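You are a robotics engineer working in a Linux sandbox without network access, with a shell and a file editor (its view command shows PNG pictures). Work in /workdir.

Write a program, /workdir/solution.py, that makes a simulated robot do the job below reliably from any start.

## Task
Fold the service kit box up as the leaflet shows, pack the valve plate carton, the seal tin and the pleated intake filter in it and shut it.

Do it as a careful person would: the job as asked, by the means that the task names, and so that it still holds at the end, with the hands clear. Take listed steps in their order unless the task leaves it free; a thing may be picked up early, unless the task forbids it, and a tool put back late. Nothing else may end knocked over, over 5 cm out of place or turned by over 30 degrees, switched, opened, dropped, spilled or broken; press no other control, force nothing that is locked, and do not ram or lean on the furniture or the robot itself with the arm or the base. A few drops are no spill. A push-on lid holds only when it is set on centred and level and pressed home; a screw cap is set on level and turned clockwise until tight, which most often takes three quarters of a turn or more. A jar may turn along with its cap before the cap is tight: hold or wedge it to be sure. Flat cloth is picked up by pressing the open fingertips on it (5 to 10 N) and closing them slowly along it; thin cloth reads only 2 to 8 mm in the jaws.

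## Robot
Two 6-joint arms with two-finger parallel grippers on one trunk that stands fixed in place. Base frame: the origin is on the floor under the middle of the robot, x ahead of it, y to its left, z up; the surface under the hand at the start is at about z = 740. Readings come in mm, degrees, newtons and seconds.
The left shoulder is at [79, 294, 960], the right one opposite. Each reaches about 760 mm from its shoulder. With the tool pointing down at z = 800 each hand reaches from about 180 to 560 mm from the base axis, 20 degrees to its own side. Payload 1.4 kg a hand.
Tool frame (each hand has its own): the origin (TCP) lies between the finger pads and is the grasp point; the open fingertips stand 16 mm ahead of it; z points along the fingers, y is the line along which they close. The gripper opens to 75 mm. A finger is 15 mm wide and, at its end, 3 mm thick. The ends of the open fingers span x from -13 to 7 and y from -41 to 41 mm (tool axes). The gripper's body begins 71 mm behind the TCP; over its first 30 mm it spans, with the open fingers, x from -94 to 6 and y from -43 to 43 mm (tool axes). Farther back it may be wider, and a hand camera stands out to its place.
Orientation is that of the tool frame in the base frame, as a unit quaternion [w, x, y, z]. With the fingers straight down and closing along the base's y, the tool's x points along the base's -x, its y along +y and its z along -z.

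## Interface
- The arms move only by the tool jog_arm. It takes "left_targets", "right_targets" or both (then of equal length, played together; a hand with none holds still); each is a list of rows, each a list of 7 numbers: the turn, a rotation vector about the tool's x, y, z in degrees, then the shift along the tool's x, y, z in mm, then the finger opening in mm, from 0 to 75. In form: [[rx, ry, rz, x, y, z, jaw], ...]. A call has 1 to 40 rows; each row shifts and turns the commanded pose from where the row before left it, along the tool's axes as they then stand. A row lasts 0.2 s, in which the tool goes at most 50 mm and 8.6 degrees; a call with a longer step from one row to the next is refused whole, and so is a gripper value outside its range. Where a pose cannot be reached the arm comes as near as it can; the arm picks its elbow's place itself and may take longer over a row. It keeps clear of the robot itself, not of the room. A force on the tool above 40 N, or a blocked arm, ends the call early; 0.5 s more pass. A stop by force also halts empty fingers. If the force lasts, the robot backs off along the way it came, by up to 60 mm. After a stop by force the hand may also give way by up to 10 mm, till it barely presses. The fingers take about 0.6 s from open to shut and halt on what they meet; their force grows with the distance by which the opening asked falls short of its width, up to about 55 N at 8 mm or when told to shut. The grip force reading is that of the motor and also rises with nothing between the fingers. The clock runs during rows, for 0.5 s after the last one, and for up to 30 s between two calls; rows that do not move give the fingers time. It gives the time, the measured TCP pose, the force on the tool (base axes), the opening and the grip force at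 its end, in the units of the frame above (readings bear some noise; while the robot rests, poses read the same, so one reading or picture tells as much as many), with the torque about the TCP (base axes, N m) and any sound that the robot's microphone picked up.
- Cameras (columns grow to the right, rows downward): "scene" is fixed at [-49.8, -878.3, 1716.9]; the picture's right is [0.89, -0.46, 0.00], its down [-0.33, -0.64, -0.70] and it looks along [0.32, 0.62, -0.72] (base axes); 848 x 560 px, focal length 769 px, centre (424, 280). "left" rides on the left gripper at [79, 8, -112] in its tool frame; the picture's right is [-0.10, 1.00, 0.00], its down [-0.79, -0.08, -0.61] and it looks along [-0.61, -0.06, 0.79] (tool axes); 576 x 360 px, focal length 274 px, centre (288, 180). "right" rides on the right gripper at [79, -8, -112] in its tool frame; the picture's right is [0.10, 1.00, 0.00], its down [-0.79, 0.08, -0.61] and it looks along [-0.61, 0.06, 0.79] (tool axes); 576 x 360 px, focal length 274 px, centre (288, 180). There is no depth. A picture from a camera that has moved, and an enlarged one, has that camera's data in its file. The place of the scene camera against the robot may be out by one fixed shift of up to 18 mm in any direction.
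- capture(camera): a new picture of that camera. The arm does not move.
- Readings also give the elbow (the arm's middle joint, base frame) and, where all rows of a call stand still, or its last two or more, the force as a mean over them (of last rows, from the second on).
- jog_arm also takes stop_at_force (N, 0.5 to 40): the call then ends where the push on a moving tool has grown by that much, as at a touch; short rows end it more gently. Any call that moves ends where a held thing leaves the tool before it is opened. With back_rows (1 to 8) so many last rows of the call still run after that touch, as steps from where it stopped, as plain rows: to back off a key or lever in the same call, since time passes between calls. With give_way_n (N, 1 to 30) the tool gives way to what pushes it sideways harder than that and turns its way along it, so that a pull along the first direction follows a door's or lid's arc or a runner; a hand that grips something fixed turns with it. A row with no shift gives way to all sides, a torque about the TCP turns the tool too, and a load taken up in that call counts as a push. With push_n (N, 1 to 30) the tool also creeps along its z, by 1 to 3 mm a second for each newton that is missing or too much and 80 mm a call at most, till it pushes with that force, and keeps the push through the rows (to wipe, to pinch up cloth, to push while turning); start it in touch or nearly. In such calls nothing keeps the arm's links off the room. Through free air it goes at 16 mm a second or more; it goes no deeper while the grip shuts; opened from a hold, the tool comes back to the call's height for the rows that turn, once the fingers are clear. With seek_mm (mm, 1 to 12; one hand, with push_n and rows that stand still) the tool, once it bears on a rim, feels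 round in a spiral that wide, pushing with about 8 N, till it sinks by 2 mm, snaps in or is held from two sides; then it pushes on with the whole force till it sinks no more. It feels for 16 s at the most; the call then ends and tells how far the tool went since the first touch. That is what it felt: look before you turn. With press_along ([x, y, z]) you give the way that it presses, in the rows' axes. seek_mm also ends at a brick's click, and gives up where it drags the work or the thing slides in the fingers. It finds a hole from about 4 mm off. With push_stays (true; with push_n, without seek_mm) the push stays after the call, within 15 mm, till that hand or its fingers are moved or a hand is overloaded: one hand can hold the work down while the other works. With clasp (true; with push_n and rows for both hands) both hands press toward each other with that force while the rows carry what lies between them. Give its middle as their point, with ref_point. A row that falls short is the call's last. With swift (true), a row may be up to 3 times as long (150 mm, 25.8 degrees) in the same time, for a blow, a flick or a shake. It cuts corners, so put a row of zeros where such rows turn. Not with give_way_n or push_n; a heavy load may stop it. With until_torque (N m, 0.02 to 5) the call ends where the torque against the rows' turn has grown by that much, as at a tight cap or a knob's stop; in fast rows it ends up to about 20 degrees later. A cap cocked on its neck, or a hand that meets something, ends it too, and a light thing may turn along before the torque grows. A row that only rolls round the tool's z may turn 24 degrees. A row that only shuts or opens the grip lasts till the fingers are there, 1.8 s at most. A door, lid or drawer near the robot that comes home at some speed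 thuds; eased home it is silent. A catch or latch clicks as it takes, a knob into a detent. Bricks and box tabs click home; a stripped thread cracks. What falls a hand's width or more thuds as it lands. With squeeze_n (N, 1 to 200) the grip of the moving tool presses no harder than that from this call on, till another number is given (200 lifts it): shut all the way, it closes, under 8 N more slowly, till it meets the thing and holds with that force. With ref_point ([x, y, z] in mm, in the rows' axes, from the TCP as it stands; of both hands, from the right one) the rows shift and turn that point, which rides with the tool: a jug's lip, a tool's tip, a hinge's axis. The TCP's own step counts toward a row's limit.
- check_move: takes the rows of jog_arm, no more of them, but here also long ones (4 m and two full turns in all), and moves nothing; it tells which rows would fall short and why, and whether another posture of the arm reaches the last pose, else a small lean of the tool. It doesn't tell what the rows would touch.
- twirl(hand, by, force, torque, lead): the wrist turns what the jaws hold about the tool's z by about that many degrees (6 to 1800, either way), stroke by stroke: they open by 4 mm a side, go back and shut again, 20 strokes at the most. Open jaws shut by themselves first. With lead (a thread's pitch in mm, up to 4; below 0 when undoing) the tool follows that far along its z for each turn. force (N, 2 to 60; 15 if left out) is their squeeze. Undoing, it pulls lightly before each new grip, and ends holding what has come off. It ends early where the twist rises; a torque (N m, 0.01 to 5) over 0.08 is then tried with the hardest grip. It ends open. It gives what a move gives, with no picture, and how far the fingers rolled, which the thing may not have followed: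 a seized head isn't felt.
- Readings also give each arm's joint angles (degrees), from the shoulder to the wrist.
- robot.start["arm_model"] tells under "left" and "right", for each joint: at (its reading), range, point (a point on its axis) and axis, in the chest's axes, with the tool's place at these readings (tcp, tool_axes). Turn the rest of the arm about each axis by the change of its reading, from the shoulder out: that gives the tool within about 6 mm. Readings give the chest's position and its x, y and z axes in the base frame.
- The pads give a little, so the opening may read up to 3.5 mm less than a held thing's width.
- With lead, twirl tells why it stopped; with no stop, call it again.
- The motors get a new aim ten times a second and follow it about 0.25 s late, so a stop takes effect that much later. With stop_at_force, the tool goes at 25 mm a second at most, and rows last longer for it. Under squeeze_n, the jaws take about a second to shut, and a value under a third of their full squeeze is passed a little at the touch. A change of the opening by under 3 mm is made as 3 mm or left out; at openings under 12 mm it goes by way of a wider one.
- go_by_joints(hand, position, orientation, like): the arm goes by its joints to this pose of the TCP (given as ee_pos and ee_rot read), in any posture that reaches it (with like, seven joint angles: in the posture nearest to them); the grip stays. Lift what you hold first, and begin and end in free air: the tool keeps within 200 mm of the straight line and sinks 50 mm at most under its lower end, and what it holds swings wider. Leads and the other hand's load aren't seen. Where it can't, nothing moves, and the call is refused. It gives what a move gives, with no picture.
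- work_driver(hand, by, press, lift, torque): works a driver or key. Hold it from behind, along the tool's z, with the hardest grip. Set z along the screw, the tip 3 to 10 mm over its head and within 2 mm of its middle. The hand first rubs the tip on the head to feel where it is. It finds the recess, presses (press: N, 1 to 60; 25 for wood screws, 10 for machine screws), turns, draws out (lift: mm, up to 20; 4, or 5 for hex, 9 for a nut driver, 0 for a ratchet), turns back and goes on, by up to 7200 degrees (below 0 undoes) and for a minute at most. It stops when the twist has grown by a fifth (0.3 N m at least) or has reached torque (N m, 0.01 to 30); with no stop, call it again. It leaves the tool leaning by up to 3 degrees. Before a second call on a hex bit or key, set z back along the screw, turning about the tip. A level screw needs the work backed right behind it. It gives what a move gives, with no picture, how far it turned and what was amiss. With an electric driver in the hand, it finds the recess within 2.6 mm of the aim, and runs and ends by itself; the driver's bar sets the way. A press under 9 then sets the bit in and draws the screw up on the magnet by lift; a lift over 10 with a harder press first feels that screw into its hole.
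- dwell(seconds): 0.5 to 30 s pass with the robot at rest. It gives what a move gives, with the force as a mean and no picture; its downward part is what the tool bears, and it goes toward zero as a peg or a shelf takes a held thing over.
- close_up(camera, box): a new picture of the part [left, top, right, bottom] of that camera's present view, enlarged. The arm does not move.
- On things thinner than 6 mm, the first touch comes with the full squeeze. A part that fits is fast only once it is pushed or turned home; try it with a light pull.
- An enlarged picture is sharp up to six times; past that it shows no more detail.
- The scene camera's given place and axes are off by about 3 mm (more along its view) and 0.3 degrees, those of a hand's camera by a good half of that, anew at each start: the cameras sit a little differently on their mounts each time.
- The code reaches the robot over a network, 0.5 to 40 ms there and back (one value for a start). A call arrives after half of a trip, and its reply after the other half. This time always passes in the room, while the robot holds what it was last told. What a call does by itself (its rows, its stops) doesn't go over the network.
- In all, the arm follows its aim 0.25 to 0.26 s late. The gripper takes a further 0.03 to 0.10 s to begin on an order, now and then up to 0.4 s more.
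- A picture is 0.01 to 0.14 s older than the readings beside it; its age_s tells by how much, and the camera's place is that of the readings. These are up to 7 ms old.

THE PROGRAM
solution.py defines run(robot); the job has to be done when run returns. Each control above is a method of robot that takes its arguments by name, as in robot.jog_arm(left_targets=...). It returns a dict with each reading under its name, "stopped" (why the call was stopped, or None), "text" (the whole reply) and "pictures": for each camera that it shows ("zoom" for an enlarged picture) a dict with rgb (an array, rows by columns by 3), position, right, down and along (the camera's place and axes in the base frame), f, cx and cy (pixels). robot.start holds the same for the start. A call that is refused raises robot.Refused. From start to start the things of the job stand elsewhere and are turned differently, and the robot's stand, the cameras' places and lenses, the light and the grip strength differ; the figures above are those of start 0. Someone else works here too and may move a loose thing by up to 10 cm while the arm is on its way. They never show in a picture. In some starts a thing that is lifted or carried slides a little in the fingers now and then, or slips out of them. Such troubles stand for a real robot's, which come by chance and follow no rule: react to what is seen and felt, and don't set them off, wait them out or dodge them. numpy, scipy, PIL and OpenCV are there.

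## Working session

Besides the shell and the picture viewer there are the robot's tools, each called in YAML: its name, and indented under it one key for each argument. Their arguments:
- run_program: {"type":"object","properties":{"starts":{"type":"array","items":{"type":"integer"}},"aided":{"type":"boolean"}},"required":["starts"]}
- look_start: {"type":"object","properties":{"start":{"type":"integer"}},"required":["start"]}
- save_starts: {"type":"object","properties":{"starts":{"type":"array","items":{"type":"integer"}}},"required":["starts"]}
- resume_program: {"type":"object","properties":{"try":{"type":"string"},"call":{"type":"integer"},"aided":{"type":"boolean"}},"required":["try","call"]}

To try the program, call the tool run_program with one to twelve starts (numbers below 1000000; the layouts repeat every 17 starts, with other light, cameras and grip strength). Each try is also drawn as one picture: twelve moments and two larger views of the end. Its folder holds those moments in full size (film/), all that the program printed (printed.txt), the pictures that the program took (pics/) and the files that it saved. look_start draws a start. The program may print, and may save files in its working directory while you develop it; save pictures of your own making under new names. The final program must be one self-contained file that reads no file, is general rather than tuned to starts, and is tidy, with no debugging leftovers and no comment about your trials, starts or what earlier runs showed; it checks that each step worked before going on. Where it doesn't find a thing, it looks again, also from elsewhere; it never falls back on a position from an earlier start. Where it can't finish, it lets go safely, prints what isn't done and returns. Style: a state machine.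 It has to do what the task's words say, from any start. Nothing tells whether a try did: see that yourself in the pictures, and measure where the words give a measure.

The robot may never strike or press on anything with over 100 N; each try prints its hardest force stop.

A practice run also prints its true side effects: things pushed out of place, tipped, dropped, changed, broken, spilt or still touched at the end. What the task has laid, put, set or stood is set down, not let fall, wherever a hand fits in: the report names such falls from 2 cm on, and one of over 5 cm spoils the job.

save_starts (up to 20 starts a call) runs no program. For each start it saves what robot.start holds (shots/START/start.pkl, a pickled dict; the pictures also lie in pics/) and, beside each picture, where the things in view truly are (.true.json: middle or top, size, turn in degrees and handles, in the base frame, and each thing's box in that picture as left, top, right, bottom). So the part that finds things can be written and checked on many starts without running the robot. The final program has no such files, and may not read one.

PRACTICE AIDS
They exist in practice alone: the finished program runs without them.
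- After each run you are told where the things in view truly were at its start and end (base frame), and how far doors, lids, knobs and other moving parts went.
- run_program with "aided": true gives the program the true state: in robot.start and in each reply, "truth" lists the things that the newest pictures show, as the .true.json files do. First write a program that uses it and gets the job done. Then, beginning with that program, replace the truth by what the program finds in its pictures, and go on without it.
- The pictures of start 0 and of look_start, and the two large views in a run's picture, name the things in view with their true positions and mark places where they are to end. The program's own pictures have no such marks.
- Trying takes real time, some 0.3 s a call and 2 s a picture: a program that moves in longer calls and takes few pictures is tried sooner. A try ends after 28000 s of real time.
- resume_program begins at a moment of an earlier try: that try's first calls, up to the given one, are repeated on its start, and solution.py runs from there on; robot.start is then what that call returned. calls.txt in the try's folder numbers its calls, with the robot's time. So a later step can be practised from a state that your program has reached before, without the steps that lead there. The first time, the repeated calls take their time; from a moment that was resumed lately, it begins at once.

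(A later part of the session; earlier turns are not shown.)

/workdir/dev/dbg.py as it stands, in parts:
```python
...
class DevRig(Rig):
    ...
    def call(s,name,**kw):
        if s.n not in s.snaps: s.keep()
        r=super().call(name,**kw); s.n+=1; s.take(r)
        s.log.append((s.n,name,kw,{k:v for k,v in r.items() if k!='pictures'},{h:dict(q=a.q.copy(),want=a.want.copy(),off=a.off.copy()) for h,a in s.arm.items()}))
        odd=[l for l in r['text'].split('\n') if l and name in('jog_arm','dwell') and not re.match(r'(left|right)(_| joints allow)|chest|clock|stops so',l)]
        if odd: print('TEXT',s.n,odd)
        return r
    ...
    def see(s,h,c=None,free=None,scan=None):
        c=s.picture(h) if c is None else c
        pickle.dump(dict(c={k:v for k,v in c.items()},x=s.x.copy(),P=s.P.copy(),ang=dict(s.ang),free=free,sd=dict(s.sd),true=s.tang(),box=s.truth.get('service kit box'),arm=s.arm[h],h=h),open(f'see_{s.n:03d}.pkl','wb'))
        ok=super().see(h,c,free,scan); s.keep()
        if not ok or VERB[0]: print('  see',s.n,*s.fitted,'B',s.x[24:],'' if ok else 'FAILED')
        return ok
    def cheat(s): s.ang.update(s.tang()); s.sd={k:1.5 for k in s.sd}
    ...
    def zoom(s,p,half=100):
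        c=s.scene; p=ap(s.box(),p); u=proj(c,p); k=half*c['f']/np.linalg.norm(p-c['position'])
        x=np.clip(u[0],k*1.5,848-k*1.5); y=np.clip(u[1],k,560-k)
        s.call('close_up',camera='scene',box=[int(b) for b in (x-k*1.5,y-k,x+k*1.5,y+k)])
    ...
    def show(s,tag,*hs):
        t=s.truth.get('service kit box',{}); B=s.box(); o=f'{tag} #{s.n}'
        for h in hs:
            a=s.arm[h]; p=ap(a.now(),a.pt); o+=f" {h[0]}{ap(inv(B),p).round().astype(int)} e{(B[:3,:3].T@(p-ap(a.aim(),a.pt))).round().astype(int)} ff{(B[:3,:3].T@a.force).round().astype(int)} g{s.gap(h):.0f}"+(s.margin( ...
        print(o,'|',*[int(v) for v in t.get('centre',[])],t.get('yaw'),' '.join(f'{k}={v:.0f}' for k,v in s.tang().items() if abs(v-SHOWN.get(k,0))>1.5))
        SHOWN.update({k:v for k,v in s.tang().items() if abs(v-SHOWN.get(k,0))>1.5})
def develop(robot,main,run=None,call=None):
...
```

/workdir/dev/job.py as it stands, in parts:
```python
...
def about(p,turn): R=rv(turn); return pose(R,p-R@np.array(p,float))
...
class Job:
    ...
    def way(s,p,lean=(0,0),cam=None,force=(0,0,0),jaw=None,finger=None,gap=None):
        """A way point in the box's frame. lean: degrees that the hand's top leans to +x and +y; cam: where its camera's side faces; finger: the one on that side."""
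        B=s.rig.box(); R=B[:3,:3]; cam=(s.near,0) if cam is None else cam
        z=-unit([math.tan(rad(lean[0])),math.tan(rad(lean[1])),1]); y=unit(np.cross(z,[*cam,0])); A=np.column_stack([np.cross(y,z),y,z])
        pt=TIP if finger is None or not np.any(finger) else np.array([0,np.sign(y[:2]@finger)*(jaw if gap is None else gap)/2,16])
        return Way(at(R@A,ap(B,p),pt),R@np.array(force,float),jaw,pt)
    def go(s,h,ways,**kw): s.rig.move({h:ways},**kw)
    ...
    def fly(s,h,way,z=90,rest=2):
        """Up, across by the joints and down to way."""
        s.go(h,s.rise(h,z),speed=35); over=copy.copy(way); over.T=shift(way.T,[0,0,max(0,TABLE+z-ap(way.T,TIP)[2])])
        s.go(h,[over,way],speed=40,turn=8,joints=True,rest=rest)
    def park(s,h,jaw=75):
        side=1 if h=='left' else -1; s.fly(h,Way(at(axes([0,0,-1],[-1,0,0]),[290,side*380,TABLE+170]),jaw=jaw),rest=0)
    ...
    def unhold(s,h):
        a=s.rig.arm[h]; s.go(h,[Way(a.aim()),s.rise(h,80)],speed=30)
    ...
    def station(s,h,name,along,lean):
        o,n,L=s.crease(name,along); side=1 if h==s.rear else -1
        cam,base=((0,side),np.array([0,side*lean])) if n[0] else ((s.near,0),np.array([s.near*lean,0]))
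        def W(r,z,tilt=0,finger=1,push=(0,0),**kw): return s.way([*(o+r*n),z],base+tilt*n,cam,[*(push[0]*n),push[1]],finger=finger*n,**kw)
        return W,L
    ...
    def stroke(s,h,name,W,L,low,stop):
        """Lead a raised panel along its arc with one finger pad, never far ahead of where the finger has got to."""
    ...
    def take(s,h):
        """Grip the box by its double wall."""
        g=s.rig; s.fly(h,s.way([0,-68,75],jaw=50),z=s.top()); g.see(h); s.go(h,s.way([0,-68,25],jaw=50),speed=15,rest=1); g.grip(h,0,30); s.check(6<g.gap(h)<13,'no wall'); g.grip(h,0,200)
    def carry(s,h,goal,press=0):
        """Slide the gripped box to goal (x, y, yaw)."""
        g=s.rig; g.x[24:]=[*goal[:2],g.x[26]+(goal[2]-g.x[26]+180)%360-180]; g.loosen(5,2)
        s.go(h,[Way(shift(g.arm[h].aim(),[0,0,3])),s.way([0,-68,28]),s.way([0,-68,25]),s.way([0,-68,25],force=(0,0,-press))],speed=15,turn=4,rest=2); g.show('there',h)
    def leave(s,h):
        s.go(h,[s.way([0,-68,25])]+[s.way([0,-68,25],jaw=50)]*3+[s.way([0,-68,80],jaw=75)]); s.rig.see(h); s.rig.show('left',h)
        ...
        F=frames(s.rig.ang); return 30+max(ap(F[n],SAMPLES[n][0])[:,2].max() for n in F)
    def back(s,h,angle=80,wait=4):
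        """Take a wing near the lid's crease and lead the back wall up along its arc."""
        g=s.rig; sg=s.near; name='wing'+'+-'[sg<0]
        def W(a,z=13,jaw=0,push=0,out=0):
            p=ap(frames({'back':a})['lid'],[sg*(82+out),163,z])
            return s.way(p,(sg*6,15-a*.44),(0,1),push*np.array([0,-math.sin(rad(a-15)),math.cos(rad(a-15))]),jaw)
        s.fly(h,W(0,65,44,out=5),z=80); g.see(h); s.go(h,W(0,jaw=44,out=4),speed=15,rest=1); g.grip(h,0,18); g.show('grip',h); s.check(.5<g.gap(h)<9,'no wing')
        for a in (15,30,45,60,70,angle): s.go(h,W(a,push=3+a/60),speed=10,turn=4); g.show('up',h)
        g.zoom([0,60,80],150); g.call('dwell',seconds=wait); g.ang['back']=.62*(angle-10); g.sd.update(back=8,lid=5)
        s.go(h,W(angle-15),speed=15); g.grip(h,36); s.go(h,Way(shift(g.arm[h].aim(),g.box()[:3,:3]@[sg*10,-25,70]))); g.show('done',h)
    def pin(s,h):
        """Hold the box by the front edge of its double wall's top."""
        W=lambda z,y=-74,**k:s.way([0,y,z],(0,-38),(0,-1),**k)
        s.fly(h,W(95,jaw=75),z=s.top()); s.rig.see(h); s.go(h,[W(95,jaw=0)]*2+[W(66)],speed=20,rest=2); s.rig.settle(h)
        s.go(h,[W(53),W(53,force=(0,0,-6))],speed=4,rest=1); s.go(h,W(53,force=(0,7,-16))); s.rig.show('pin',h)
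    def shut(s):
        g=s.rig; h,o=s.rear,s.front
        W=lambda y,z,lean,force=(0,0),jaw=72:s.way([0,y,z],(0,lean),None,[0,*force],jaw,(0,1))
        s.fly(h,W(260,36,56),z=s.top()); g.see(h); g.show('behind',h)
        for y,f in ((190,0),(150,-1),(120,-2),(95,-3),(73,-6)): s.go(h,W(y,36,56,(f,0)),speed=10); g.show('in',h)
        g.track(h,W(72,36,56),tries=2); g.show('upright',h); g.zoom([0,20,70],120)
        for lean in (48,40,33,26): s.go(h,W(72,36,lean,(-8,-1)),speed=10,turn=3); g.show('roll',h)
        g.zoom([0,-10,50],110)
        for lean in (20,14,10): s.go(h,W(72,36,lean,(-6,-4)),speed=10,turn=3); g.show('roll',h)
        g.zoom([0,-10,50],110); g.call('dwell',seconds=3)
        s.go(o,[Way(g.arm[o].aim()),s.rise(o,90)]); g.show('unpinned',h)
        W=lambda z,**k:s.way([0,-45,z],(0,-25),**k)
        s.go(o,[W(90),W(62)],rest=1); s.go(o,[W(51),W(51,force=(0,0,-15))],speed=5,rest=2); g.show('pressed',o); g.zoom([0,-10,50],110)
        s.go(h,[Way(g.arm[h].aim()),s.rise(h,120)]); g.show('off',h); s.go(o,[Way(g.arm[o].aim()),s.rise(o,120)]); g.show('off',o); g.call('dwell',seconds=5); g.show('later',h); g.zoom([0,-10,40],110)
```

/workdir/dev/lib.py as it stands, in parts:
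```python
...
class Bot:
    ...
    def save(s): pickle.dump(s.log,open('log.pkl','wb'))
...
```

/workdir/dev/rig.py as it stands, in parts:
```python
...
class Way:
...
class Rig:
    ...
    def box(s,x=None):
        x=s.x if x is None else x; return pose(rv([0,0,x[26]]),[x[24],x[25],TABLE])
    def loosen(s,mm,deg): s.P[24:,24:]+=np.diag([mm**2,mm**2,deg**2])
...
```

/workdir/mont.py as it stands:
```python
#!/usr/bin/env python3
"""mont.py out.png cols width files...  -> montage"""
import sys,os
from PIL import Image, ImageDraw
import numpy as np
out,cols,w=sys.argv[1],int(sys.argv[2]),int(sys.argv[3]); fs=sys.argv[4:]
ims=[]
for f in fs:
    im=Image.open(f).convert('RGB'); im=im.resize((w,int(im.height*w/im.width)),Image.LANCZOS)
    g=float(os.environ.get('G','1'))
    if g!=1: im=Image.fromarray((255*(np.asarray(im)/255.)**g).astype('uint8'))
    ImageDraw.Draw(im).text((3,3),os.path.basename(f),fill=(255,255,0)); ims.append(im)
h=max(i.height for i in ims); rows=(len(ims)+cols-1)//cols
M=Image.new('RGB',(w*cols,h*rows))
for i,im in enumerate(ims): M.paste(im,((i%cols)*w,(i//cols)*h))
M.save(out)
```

```bash
cd /workdir
python - <<'E'
s=open('dev/job.py').read()
i=s.index("    def back(s,h"); k=s.index("    def pin(s,h):")
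s=s[:i]+'''    def tip(s,h,angle=80):
        """Tip the gripped box over backwards, its back crease pressed on the table, which bends the back wall up."""
        g=s.rig; B=g.box()
        def W(a,load=1):
            T=B@about([0,71.6,1.5],[-a,0,0])@inv(B)@s.way([0,-68,25]).T; down=load*np.interp(a,[0,50],[4,9])
            return Way(T,B[:3,:3]@[0,.3*down,-down],pt=ap(inv(T)@B,[0,71.6+200/down,0]))
        for a in (10,25,40,55,68,angle): s.go(h,W(a),speed=15,turn=5); g.show('tipped',h)
        g.zoom([0,80,80],150); g.call('dwell',seconds=4); g.ang['back']=.62*(angle-10); g.sd.update(back=6,lid=4); g.loosen(4,2)
        s.go(h,[W(a,.4) for a in np.linspace(angle,0,6)[1:]],speed=18,turn=6,rest=1); g.show('down',h)
'''+s[k:]
s=s.replace("W=lambda y,z,lean,force=(0,0),jaw=72:","W=lambda y,z,lean,force=(0,0),jaw=58:")
open('dev/job.py','w').write(s)
E
cat > solution.py <<'E'
import sys; sys.path.insert(0,'/workdir/dev')
from dbg import *
def run(robot): develop(robot,main,'061',508)
def main(j,g):
    VERB[0]=True
    g.cheat(); j.park('left'); j.take('right'); j.tip('right'); g.cheat(); j.leave('right'); j.park('right'); g.cheat(); j.pin('left'); j.shut()
E
python dev/dry.py 6
```

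```text
dry time 81 calls 563
```

resume_program:
  try: "061_start6"
  call: 508
  aided: true

```text
start 6: the program ran to its end; ended at 803 s after 59 calls; force stops 0; side effects: kit box lid is still touched; picture: runs/063_start6/film.png
truly, at the start (base frame, mm): service kit box middle [384.0, -87.0, 741.0], turned 168.0 degrees; valve plate carton middle [414.0, -471.0, 749.0], turned 103.0 degrees; service kit box inside top [383.0, -89.0, 743.0], turned 168.0 degrees; seal tin middle [338.0, 272.0, 750.0], turned 96.0 degrees; pleated intake filter middle [457.0, 211.0, 751.0], turned 125.0 degrees; service kit box lid middle [345.0, -270.0, 741.0], turned to 0.0 degrees (shut 90.0, open 0.0); service kit box back wall middle [364.0, -181.0, 741.0], turned to -0.0 degrees (shut 90.0, open 0.0); service kit box right front ear middle [295.0, 31.0, 741.0], turned to -0.0 degrees (shut 90.0, open 0.0); service kit box right lid wing middle [247.0, -252.0, 741.0], turned to 0.0 degrees (shut 90.0, open 0.0); service kit box right back ear middle [256.0, -158.0, 741.0], turned to 0.0 degrees (shut 90.0, open 0.0); service kit box inner wall middle [414.0, 60.0, 741.0], turned to 0.0 degrees (shut 90.0, open 0.0); service kit box wall top middle [409.0, 33.0, 741.0], turned to -0.0 degrees (shut 90.0, open 0.0); service kit box lid flap middle [328.0, -354.0, 741.0], turned to 0.0 degrees (shut 90.0, open 0.0); service kit box left lid wing middle [443.0, -293.0, 741.0], turned to 0.0 degrees (shut 90.0, open 0.0); service kit box front wall middle [403.0, 7.0, 741.0], turned to -0.0 degrees (shut 90.0, open 0.0); service kit box left back ear middle [472.0, -203.0, 741.0], turned to 0.0 degrees (shut 90.0, open 0.0)
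truly, at the end (base frame, mm): service kit box middle [402.0, 13.0, 744.0], turned 178.0 degrees; valve plate carton middle [414.0, -471.0, 749.0], turned 103.0 degrees; service kit box inside top [402.0, 11.0, 746.0], turned 178.0 degrees; seal tin middle [338.0, 272.0, 750.0], turned 96.0 degrees; pleated intake filter middle [457.0, 211.0, 751.0], turned 125.0 degrees; service kit box lid middle [399.0, -38.0, 852.0], turned to 38.7 degrees (shut 90.0, open 0.0); service kit box lid flap middle [399.0, 8.0, 898.0], turned to 102.2 degrees (shut 90.0, open 0.0); service kit box wall top middle [403.0, 82.0, 792.0], turned to 77.0 degrees (shut 90.0, open 0.0); service kit box right lid wing middle [313.0, -18.0, 845.0], turned to 75.1 degrees (shut 90.0, open 0.0); service kit box left lid wing middle [486.0, -23.0, 848.0], turned to 74.6 degrees (shut 90.0, open 0.0); service kit box back wall middle [400.0, -63.0, 769.0], turned to 77.6 degrees (shut 90.0, open 0.0); service kit box inner wall middle [403.0, 78.0, 769.0], turned to 101.9 degrees (shut 90.0, open 0.0); service kit box front wall middle [404.0, 85.0, 767.0], turned to 89.6 degrees (shut 90.0, open 0.0); service kit box right back ear middle [340.0, -54.0, 769.0], turned to 88.5 degrees (shut 90.0, open 0.0); service kit box left back ear middle [460.0, -57.0, 771.0], turned to 88.5 degrees (shut 90.0, open 0.0); service kit box right side middle [315.0, 16.0, 767.0], turned to 88.4 degrees (shut 90.0, open 0.0)
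truly, parts that move: service kit box lid turns from 90 (shut) to 0 (open) degrees: 0 at the start, 0 to 53.1 on the way, 38.7 at the end; service kit box back wall turns from 90 (shut) to 0 (open) degrees: -0 at the start, -0.1 to 91.4 on the way, 77.6 at the end; service kit box right front ear turns from 90 (shut) to 0 (open) degrees: -0 at the start, -0 to 90 on the way, 89.9 at the end; service kit box right lid wing turns from 90 (shut) to 0 (open) degrees: 0 at the start, 0 to 79.7 on the way, 75.1 at the end; service kit box right back ear turns from 90 (shut) to 0 (open) degrees: 0 at the start, 0 to 110.7 on the way, 88.5 at the end; service kit box inner wall turns from 90 (shut) to 0 (open) degrees: 0 at the start, 0 to 104 on the way, 101.9 at the end; service kit box wall top turns from 90 (shut) to 0 (open) degrees: -0 at the start, -0 to 87.5 on the way, 77 at the end; service kit box lid flap turns from 90 (shut) to 0 (open) degrees: 0 at the start, 0 to 140.3 on the way, 102.2 at the end
ack=17 lid=53 bear-=76
down #525 r[ -1 198  -2] e[-1  1 -2] ff[ 0  0 -2] g8 | 390 -20 744 180.0 top=77 inner=104 back=32 lid=22 bear+=83 bear-=83
  see 527 right 82 0.14 [-0.2  0.3 -0.2 -2.1  2.6 -0.7] {'bear+': 83, 'bear-': 83, 'wing+': 80, 'wing-': 78, 'flap': 102, 'back': 32, 'lid': 22} B [385.9 -18.5 179.7] 
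left #527 r[ -7 -70  76] e[-8  0 -2] ff[0 0 0] g75 | 390 -20 741 180.0 
  see 532 left 159 0.15 [-0.3 -0.2  0.8  6.5  1.3  4.6] {'bear+': 82, 'bear-': 82, 'wing+': 80, 'wing-': 78, 'flap': 99, 'back': 30, 'lid': 20} B [388.2 -20.7 179.6] 
pin #538 l[  9 -75  43] e[  9  -1 -10] ff[  0   7 -16] g0 | 391 -22 741 179.0 back=30 lid=20 flap=99
  see 541 right 0 99 [ 0.  0.  0. -0.  0. -0.] {'bear+': 82, 'bear-': 82, 'wing+': 80, 'wing-': 78, 'flap': 99, 'back': 30, 'lid': 20} B [388.2 -20.7 179.6] FAILED
behind #541 r[ -1 262  36] e[ 2  0 -2] ff[0 0 0] g58 | 391 -22 741 179.0 
in #542 r[  0 193  35] e[ 0  3 -1] ff[0 0 0] g58 | 391 -22 741 179.0 lid=22
in #543 r[ -1 151  37] e[-1  1  1] ff[ 0 -1  0] g58 | 391 -22 741 179.0 back=47 lid=29 bear+=86 bear-=86
in #544 r[ -1 119  35] e[-1 -1 -1] ff[ 0 -2  0] g58 | 391 -22 741 179.0 back=67 bear+=88 bear-=88
in #545 r[ 0 92 38] e[ 0 -3  2] ff[ 0 -3  0] g58 | 391 -22 741 179.0 back=83 lid=35
in #546 r[ 1 71 40] e[ 1 -2  4] ff[ 0 -6  0] g58 | 391 -22 741 179.0 back=90 lid=40 bear+=90 bear-=90
upright #548 r[ 1 71 39] e[ 1 -1  3] ff[ -1 -10  -3] g58 | 391 -22 741 179.0 
roll #550 r[ 0 68 49] e[ 0 -4 13] ff[ 0 -8 -1] g58 | 391 -22 746 179.0 inner=102
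roll #551 r[-1 63 61] e[-1 -9 25] ff[ 0 -8 -1] g58 | 392 -21 753 179.0 
roll #552 r[-1 61 69] e[ -1 -11  33] ff[ 0 -8 -1] g57 | 392 -20 756 180.0 bear+=93 bear-=93
roll #553 r[-1 65 73] e[-1 -7 37] ff[ 0 -8 -1] g57 | 393 -19 756 180.0 bear+=100 bear-=100 wing+=78
roll #555 r[ 0 89 64] e[ 0 17 28] ff[ 0 -6 -4] g57 | 393 -20 741 -180.0 bear+=110 bear-=110 wing-=76
roll #556 r[-1 92 71] e[-1 20 35] ff[ 0 -6 -4] g57 | 393 -20 741 -180.0 
roll #557 r[-1 93 75] e[-1 21 39] ff[ 0 -6 -4] g56 | 393 -20 741 -180.0 
unpinned #560 r[-8 55 70] e[ -8 -17  34] ff[ 0 -6 -4] g57 | 397 20 741 -178.0 flap=121 wing+=76
pressed #562 l[  2 -59  57] e[  2 -14   6] ff[  0   0 -15] g0 | 397 20 741 -178.0 lid=42 flap=140 bear+=93 bear-=93 wing-=74
off #564 r[ -7  42 121] e[-7 -1  1] ff[0 0 0] g58 | 397 20 741 -178.0 bear+=90
off #565 l[ -4 -45 116] e[-4  0 -4] ff[0 0 0] g0 | 402 13 744 178.0 back=78 lid=39 flap=102 bear-=88
later #566 r[ -3  44 122] e[-3  0  2] ff[0 0 0] g58 | 402 13 744 178.0
```

```bash
cd /workdir; head -12 runs/063_start6/printed.txt; ls runs/063_start6/pics; python mont.py v/m.png 3 620 $(ls runs/063_start6/pics/*zoom.png)
```

```text
  see 513 right 84 0.17 [-0.6 -0.2  0.6 -4.7  8.2  3.2] {'bear+': 77, 'bear-': 72, 'wing+': 80, 'wing-': 78, 'flap': 102} B [384.2 -16.2 179.4] 
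tipped #517 r[  3 117  -6] e[ 3  5 -6] ff[ 0  2 -5] g9 | 385 -24 750 179.0 front=90 top=85 inner=96 back=7 flap=102 side+=89 side-=89 fear+=90 fear-=90 bear+=77 bear-=72 wing+=80 wing-=78
tipped #518 r[  3 112   0] e[ 3 10  0] ff[ 0  2 -7] g9 | 385 -35 772 179.0 back=12 lid=8
tipped #519 r[  3 104   7] e[3 8 7] ff[ 0  2 -8] g9 | 385 -46 797 179.0 top=87 inner=94 lid=20
tipped #520 r[ 2 99 14] e[ 2  5 14] ff[ 0  3 -9] g10 | 385 -61 819 179.0 back=14 lid=32 bear-=74
tipped #521 r[ 4 88 19] e[ 4 -5 19] ff[ 0  3 -9] g13 | 385 -76 834 179.0 lid=42
tipped #522 r[ 4 86 32] e[ 4 -8 32] ff[ 0  3 -9] g14 | 386 -97 847 179.0 back=17 lid=53 bear-=76
down #525 r[ -1 198  -2] e[-1  1 -2] ff[ 0  0 -2] g8 | 390 -20 744 180.0 top=77 inner=104 back=32 lid=22 bear+=83 bear-=83
  see 527 right 82 0.14 [-0.2  0.3 -0.2 -2.1  2.6 -0.7] {'bear+': 83, 'bear-': 83, 'wing+': 80, 'wing-': 78, 'flap': 102, 'back': 32, 'lid': 22} B [385.9 -18.5 179.7] 
left #527 r[ -7 -70  76] e[-8  0 -2] ff[0 0 0] g75 | 390 -20 741 180.0 
  see 532 left 159 0.15 [-0.3 -0.2  0.8  6.5  1.3  4.6] {'bear+': 82, 'bear-': 82, 'wing+': 80, 'wing-': 78, 'flap': 99, 'back': 30, 'lid': 20} B [388.2 -20.7 179.6] 
pin #538 l[  9 -75  43] e[  9  -1 -10] ff[  0   7 -16] g0 | 391 -22 741 179.0 back=30 lid=20 flap=99
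583_left.json
583_left.png
588_right.json
588_right.png
599_zoom.json
599_zoom.png
603_right.json
603_right.png
608_left.json
608_left.png
617_right.json
617_right.png
626_zoom.json
626_zoom.png
631_zoom.json
631_zoom.png
635_zoom.json
635_zoom.png
640_zoom.json
640_zoom.png
644_zoom.json
644_zoom.png
```

View /workdir/v/m.png

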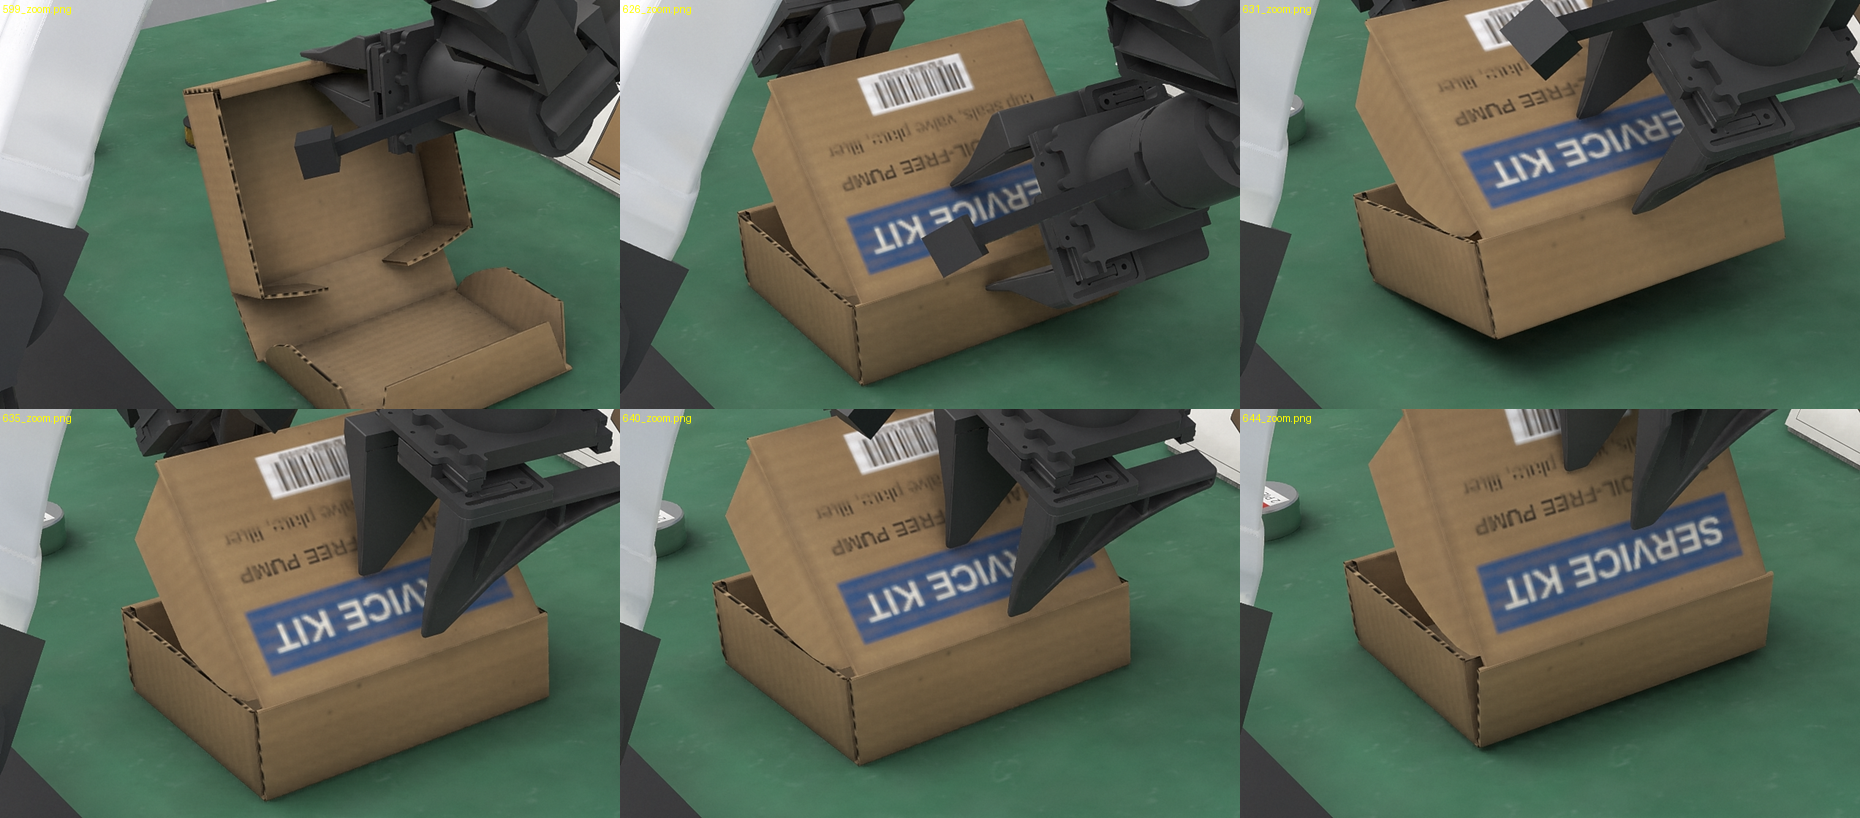

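```bash
cd /workdir; python - <<'E'
import sys; sys.path.insert(0,'dev')
from card import *
import json
from PIL import Image
ims=[]
for n,(x,y) in (('626',(.36,.72)),('631',(.36,.58)),('635',(.38,.72)),('644',(.36,.62))):
    im=Image.open(f'runs/063_start6/pics/{n}_zoom.png'); w,h=im.size; print(w,h)
    ims.append(np.array(im.crop((int(x*w-130),int(y*h-100),int(x*w+70),int(y*h+60))).resize((800,640),Image.BICUBIC))[...,:3])
Image.fromarray((255*(np.vstack([np.hstack(ims[:2]),np.hstack(ims[2:])])/255)**.7).astype('u1')).save('v/m.png')
E
```

```text
848 560
848 560
848 560
848 560
```

View /workdir/v/m.png

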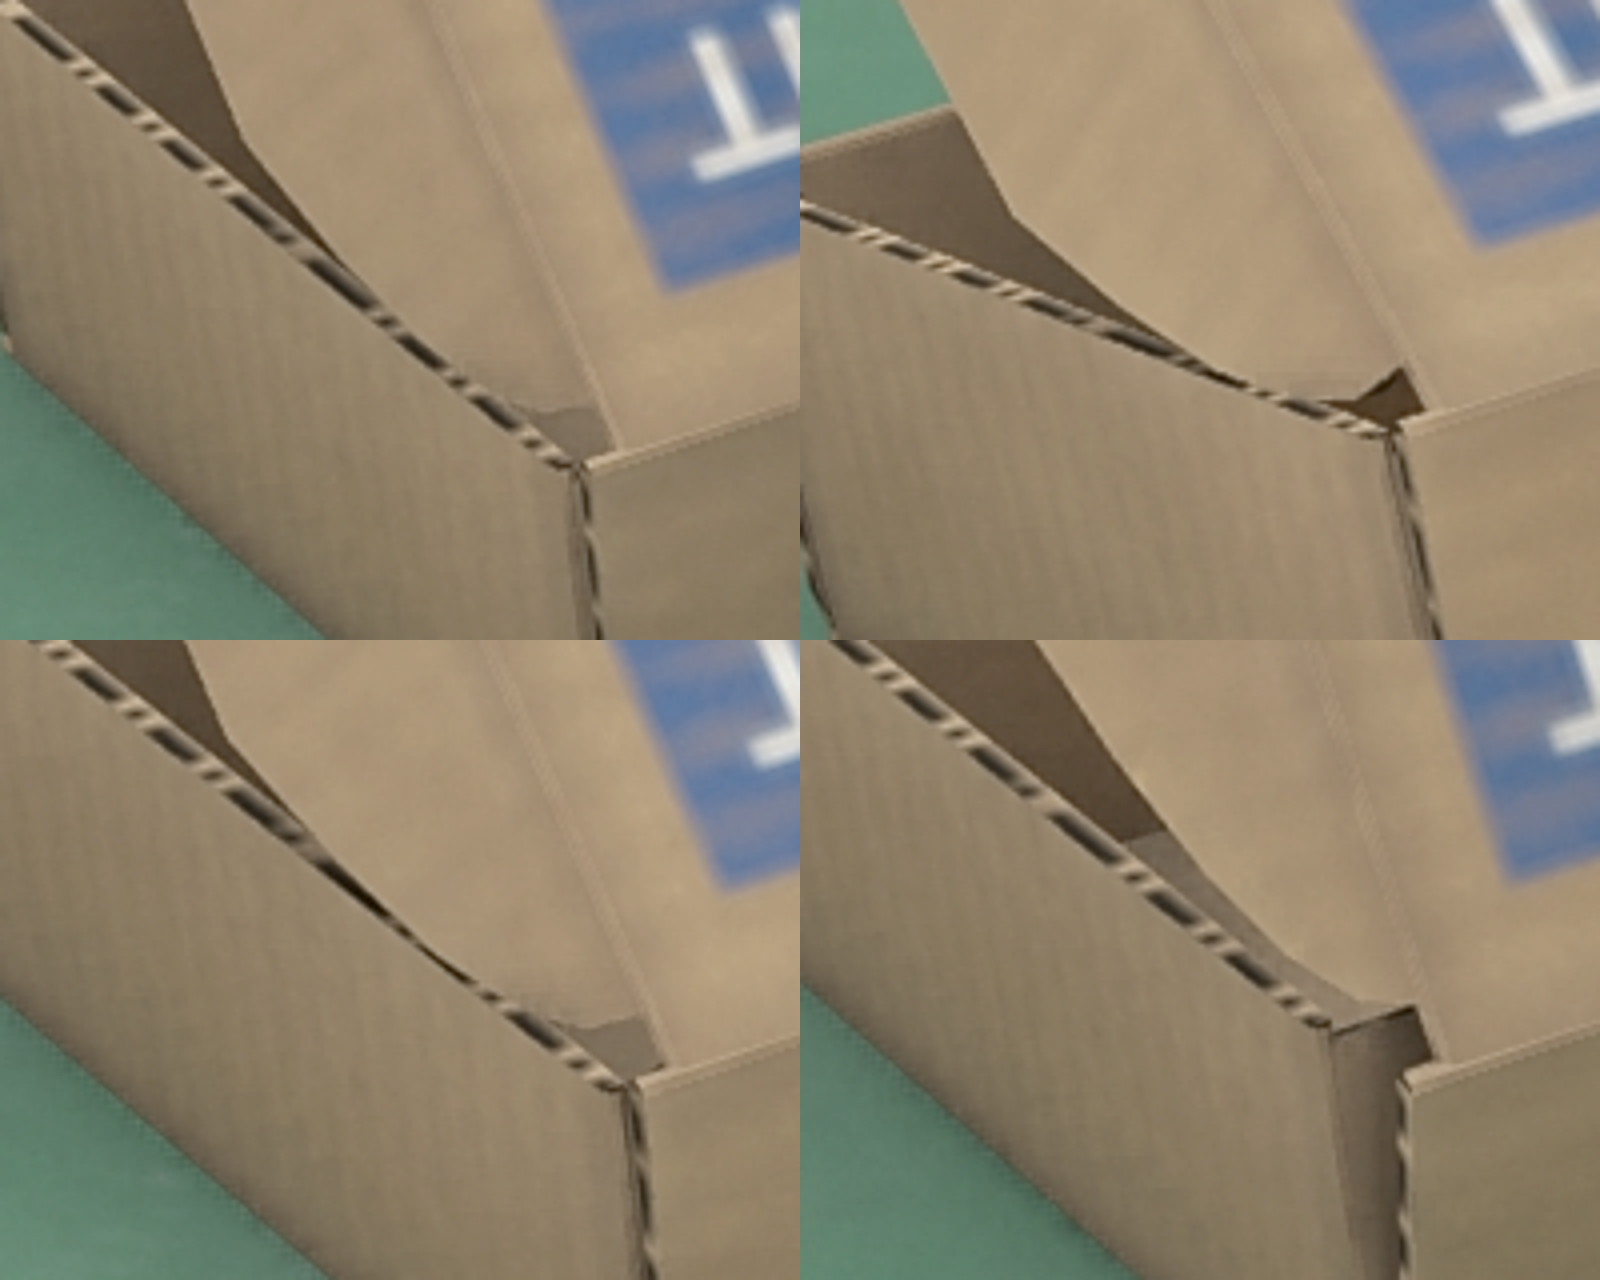

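```bash
cd /workdir
python - <<'E'
s=open('dev/job.py').read()
i=s.index("    def tip(s,h")
s=s[:i]+'''    def squash(s,h,sg,gap=15):
        """Push a back ear forward and pinch it against its side, so that it stays square."""
        g=s.rig; W=lambda y,z=24,x=74,jaw=46,push=0:s.way([sg*x,y,z],(0,26),(0,1),(0,-push,0),jaw)
        s.fly(h,W(106,75),z=80); g.see(h); s.go(h,W(106),speed=15,rest=1); s.go(h,[W(85,push=1),W(50,push=4)],speed=8,rest=1); g.show('pushed',h)
        s.go(h,W(50,x=81,jaw=gap,push=2),speed=1.5); g.call('dwell',seconds=4); g.show('pinched',h)
        s.go(h,W(52,push=2),speed=2.5); s.go(h,[W(80),W(90,80)],speed=15); g.ang['bear'+'+-'[sg<0]]=92; g.show('free',h)
'''+s[i:]
s=s.replace("def tip(s,h,angle=80)","def tip(s,h,angle=72)").replace("for a in (10,25,40,55,68,angle)","for a in (10,25,40,55,angle)")
open('dev/job.py','w').write(s)
E
cat > solution.py <<'E'
import sys; sys.path.insert(0,'/workdir/dev')
from dbg import *
def run(robot): develop(robot,main,'061',496)
def main(j,g):
    g.cheat()
    for n in '+-':
        P,L=j.station('right','wing'+n,212,24); W=lambda r,z,push=(0,0),jaw=36:P(r,z,6,1,push,jaw=jaw)
        j.fly('right',W(L+5,65,jaw=75),z=70,rest=1); j.stroke('right','wing'+n,W,L,6.5,165); g.cheat()
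    j.park('right'); j.unhold('left'); j.take('left'); j.carry('left',(380,-20,180),6)
    j.squash('right',1); j.squash('right',-1); j.park('right'); j.leave('left')
    g.cheat(); j.park('left'); j.take('right'); j.tip('right'); g.cheat(); j.leave('right'); j.park('right'); g.cheat(); j.pin('left'); j.shut()
E
python dev/dry.py 6
```

```text
dry time 174 calls 602
```

resume_program:
  try: "061_start6"
  call: 496
  aided: true

```text
start 6: the program ran to its end; ended at 777 s after 52 calls; force stops 0; side effects: kit box front is still touched; kit box inner is still touched; kit box left back ear is still touched; picture: runs/064_start6/film.png
truly, at the start (base frame, mm): service kit box middle [384.0, -87.0, 741.0], turned 168.0 degrees; valve plate carton middle [414.0, -471.0, 749.0], turned 103.0 degrees; service kit box inside top [383.0, -89.0, 743.0], turned 168.0 degrees; seal tin middle [338.0, 272.0, 750.0], turned 96.0 degrees; pleated intake filter middle [457.0, 211.0, 751.0], turned 125.0 degrees; service kit box lid middle [345.0, -270.0, 741.0], turned to 0.0 degrees (shut 90.0, open 0.0); service kit box back wall middle [364.0, -181.0, 741.0], turned to -0.0 degrees (shut 90.0, open 0.0); service kit box right front ear middle [295.0, 31.0, 741.0], turned to -0.0 degrees (shut 90.0, open 0.0); service kit box right lid wing middle [247.0, -252.0, 741.0], turned to 0.0 degrees (shut 90.0, open 0.0); service kit box right back ear middle [256.0, -158.0, 741.0], turned to 0.0 degrees (shut 90.0, open 0.0); service kit box inner wall middle [414.0, 60.0, 741.0], turned to 0.0 degrees (shut 90.0, open 0.0); service kit box wall top middle [409.0, 33.0, 741.0], turned to -0.0 degrees (shut 90.0, open 0.0); service kit box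 lid flap middle [328.0, -354.0, 741.0], turned to 0.0 degrees (shut 90.0, open 0.0); service kit box left lid wing middle [443.0, -293.0, 741.0], turned to 0.0 degrees (shut 90.0, open 0.0); service kit box front wall middle [403.0, 7.0, 741.0], turned to -0.0 degrees (shut 90.0, open 0.0); service kit box left back ear middle [472.0, -203.0, 741.0], turned to 0.0 degrees (shut 90.0, open 0.0)
truly, at the end (base frame, mm): service kit box middle [389.0, -17.0, 741.0], turned 180.0 degrees; valve plate carton middle [414.0, -471.0, 749.0], turned 103.0 degrees; service kit box inside top [389.0, -19.0, 743.0], turned 180.0 degrees; seal tin middle [338.0, 272.0, 750.0], turned 96.0 degrees; pleated intake filter middle [457.0, 211.0, 751.0], turned 125.0 degrees; service kit box inner wall middle [389.0, 48.0, 766.0], turned to 95.9 degrees (shut 90.0, open 0.0); service kit box front wall middle [389.0, 54.0, 766.0], turned to 90.4 degrees (shut 90.0, open 0.0); service kit box wall top middle [389.0, 50.0, 790.0], turned to 84.7 degrees (shut 90.0, open 0.0); service kit box left back ear middle [452.0, -72.0, 766.0], turned to 121.6 degrees (shut 90.0, open 0.0); service kit box left front ear middle [446.0, 51.0, 766.0], turned to 89.9 degrees (shut 90.0, open 0.0); service kit box left side middle [475.0, -18.0, 766.0], turned to 89.4 degrees (shut 90.0, open 0.0); service kit box back wall middle [388.0, -113.0, 741.0], turned to 0.0 degrees (shut 90.0, open 0.0); service kit box right side middle [303.0, -17.0, 766.0], turned to 91.0 degrees (shut 90.0, open 0.0); service kit box left lid wing middle [467.0, -207.0, 759.0], turned to 98.7 degrees (shut 90.0, open 0.0); service kit box right back ear middle [326.0, -98.0, 765.0], turned to 62.2 degrees (shut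 90.0, open 0.0); service kit box lid middle [388.0, -204.0, 741.0], turned to -0.0 degrees (shut 90.0, open 0.0)
truly, parts that move: service kit box lid turns from 90 (shut) to 0 (open) degrees: 0 at the start, 0 to 0.1 on the way, -0 at the end; service kit box back wall turns from 90 (shut) to 0 (open) degrees: -0 at the start, -0.1 to -0 on the way, 0 at the end; service kit box right front ear turns from 90 (shut) to 0 (open) degrees: -0 at the start, -0 to 89.8 on the way, 89.8 at the end; service kit box right lid wing turns from 90 (shut) to 0 (open) degrees: 0 at the start, 0 to 171.1 on the way, 98.8 at the end; service kit box right back ear turns from 90 (shut) to 0 (open) degrees: 0 at the start, 0 to 82.4 on the way, 62.2 at the end; service kit box inner wall turns from 90 (shut) to 0 (open) degrees: 0 at the start, 0 to 95.9 on the way, 95.9 at the end; service kit box wall top turns from 90 (shut) to 0 (open) degrees: -0 at the start, -0 to 84.9 on the way, 84.7 at the end; service kit box lid flap turns from 90 (shut) to 0 (open) degrees: 0 at the start, 0 to 101.9 on the way, 101.7 at the end
by #500 r[ 97 213  23] e[0 1 0] ff[0 0 0] g36 | 374 28 741 178.0 front=89 top=84 inner=95 flap=102 side+=89 side-=89 fear+=90 fear-=90 bear+=77 bear-=73 wing+=80 wing-=78
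 |116/122/1.0 |146/152/1.0 |167/170/1.0 #504 r[ 55 208   9] e[-7 -4 -1] ff[-1  0 -6] g36 | 374 28 741 178.0 wing+=170
held #505 r[ 55 208   9] e[-7 -4 -1] ff[-1  0 -6] g36 | 374 28 741 178.0 
by #511 r[-99 211  24] e[-1 -1  0] ff[0 0 0] g36 | 374 28 741 178.0 wing+=99
 |111/106/1.0 |129/130/1.0 |129/131/1.2 |132/137/1.4 |135/141/1.6 |135/145/1.8 |141/154/1.8 |144/157/1.8 |147/161/1.8 |150/164/1.8 #522 r[-62 213   9] e[ 0  1 -1] ff[  3   0 -10] g36 | 374 28 741 178.0 wing-=164
held #523 r[-61 213   8] e[ 0  1 -2] ff[  3   0 -10] g36 | 374 28 741 178.0 wing-=169
there #534 l[  0 -72  16] e[ 0 -4 -9] ff[ 0  0 -6] g9 | 388 -17 741 179.0 wing-=99
pushed #539 r[62 27 34] e[-12 -23  10] ff[ 0 -4  0] g46 | 388 -17 741 179.0 bear+=82
pinched #541 r[75 37 29] e[ -6 -13   5] ff[ 0 -2  0] g15 | 389 -17 741 180.0 side+=91 bear+=78
free #543 r[67 83 83] e[-7 -7  3] ff[0 0 0] g46 | 389 -17 741 180.0 bear+=62
TEXT 548 ['right hand out of reach, approached as far as the arm can: row 7 (row 7: the arm would meet the other arm; short by 11.0 mm and 1.0 degrees)']
TROUBLE right hand out of reach, approached as far as the arm can: row 7 (row 7: the arm would meet the other arm; short by 11.0 mm and 1.0 degrees)
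end #548 l[  4 -67  16] e[ 0 -4 -9] ff[ 0  0 -6] g9 r[-78  57  29] e[0 0 0] ff[0 0 0] g46 | 389 -17 741 180.0 bear-=122
```

```bash
cd /workdir; grep -h -E "^(over|done)" runs/04[2-5]_start6/printed.txt; cat dev/lg.py; ls runs/064_start6/pics; python mont.py v/m.png 3 620 runs/064_start6/film/0[6-9]*.png runs/064_start6/film/1*.png
```

```text
over #105 r[62 44 26] e[ 0 -1  0] F[10  4  3] g75 | 374 -42 741 180.0 side+=134 side-=80
done #107 r[103  45  76] e[-5  0  1] F[-1  1 -3] g75 | 374 -42 741 180.0 side+=78 side-=80
done #120 r[-53  76  67] e[-1  2 -3] F[ 0  0 -3] g30 | 374 -42 741 180.0 side+=78 side-=80 bear-=77
done #133 r[58 72 70] e[-2  0  0] F[ 1  0 -4] g30 | 374 -42 741 180.0 side+=78 side-=80 bear+=78 bear-=77
over 0 #151 l[-65 -38  27] e[-4  1 -2] F[-8  6 -2] g2 | 380 -38 742 177.0 side+=78 side-=92 fear-=140 bear+=78 bear-=79
done #153 l[-60 -72  69] e[-4  2 -1] F[ 1  1 -3] g30 | 381 -37 741 177.0 side+=78 side-=92 fear-=93 bear+=78 bear-=79
over 0 #148 l[-58 -39  27] e[ 3  0 -2] F[-9  6 -1] g2 | 374 -42 742 180.0 side+=78 side-=90 fear-=137 bear+=78 bear-=77
done #150 l[-59 -69  71] e[-4  4  1] F[ 1  0 -4] g30 | 374 -42 742 180.0 side+=78 side-=80 fear-=79 bear+=78 bear-=77
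over 25 #157 l[ 63 -39  28] e[-3  6 -1] F[ 4 -4  1] g2 | 374 -42 742 180.0 side+=88 side-=80 fear+=138 fear-=79 bear+=78 bear-=77
done #159 l[ 59 -71  72] e[-5  2  2] F[ 0 -1 -4] g30 | 374 -42 742 180.0 side+=78 side-=80 fear+=80 fear-=79 bear+=78 bear-=77
import sys; sys.path.insert(0,'/workdir/dev')
from dbg import *
run,h,a,b=sys.argv[1],sys.argv[2],int(sys.argv[3]),int(sys.argv[4]); names=sys.argv[5:]
d=glob.glob(f'/workdir/runs/{run}_*')[0]; L=pickle.load(open(d+'/log.pkl','rb')); S=pickle.load(open(d+'/snaps.pkl','rb')); tr={}
for n,name,kw,r,ar in L:
    for t in r.get('truth',[]): tr[t['name'].replace('service kit box ','')]=t
    if not a<=n<=b or 'clock' not in r: continue
    st=pickle.loads(S[n])[0]; A=st['arm'][h]; x=st['x']; B=pose(rv([0,0,x[26]]),[x[24],x[25],740]); T=inv(B)@A.now(); gp=r[h+'_finger_gap']; t=tr['service kit box']
    print(n,f"t{r['clock']:.0f}",ap(T,[0,gp/2,16]),ap(T,[0,-gp/2,16]),'z',(T[:3,2]*57).round()[:2],'g',gp,r[h+'_finger_force'],'F',(B[:3,:3].T@r[h+'_force']).round(),t['centre'][:2],t['yaw'],*[tr[TRUE[k]]['now'] for k in names])
570_right.json
570_right.png
605_left.json
605_left.png
612_right.json
612_right.png
622_right.json
622_right.png
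```

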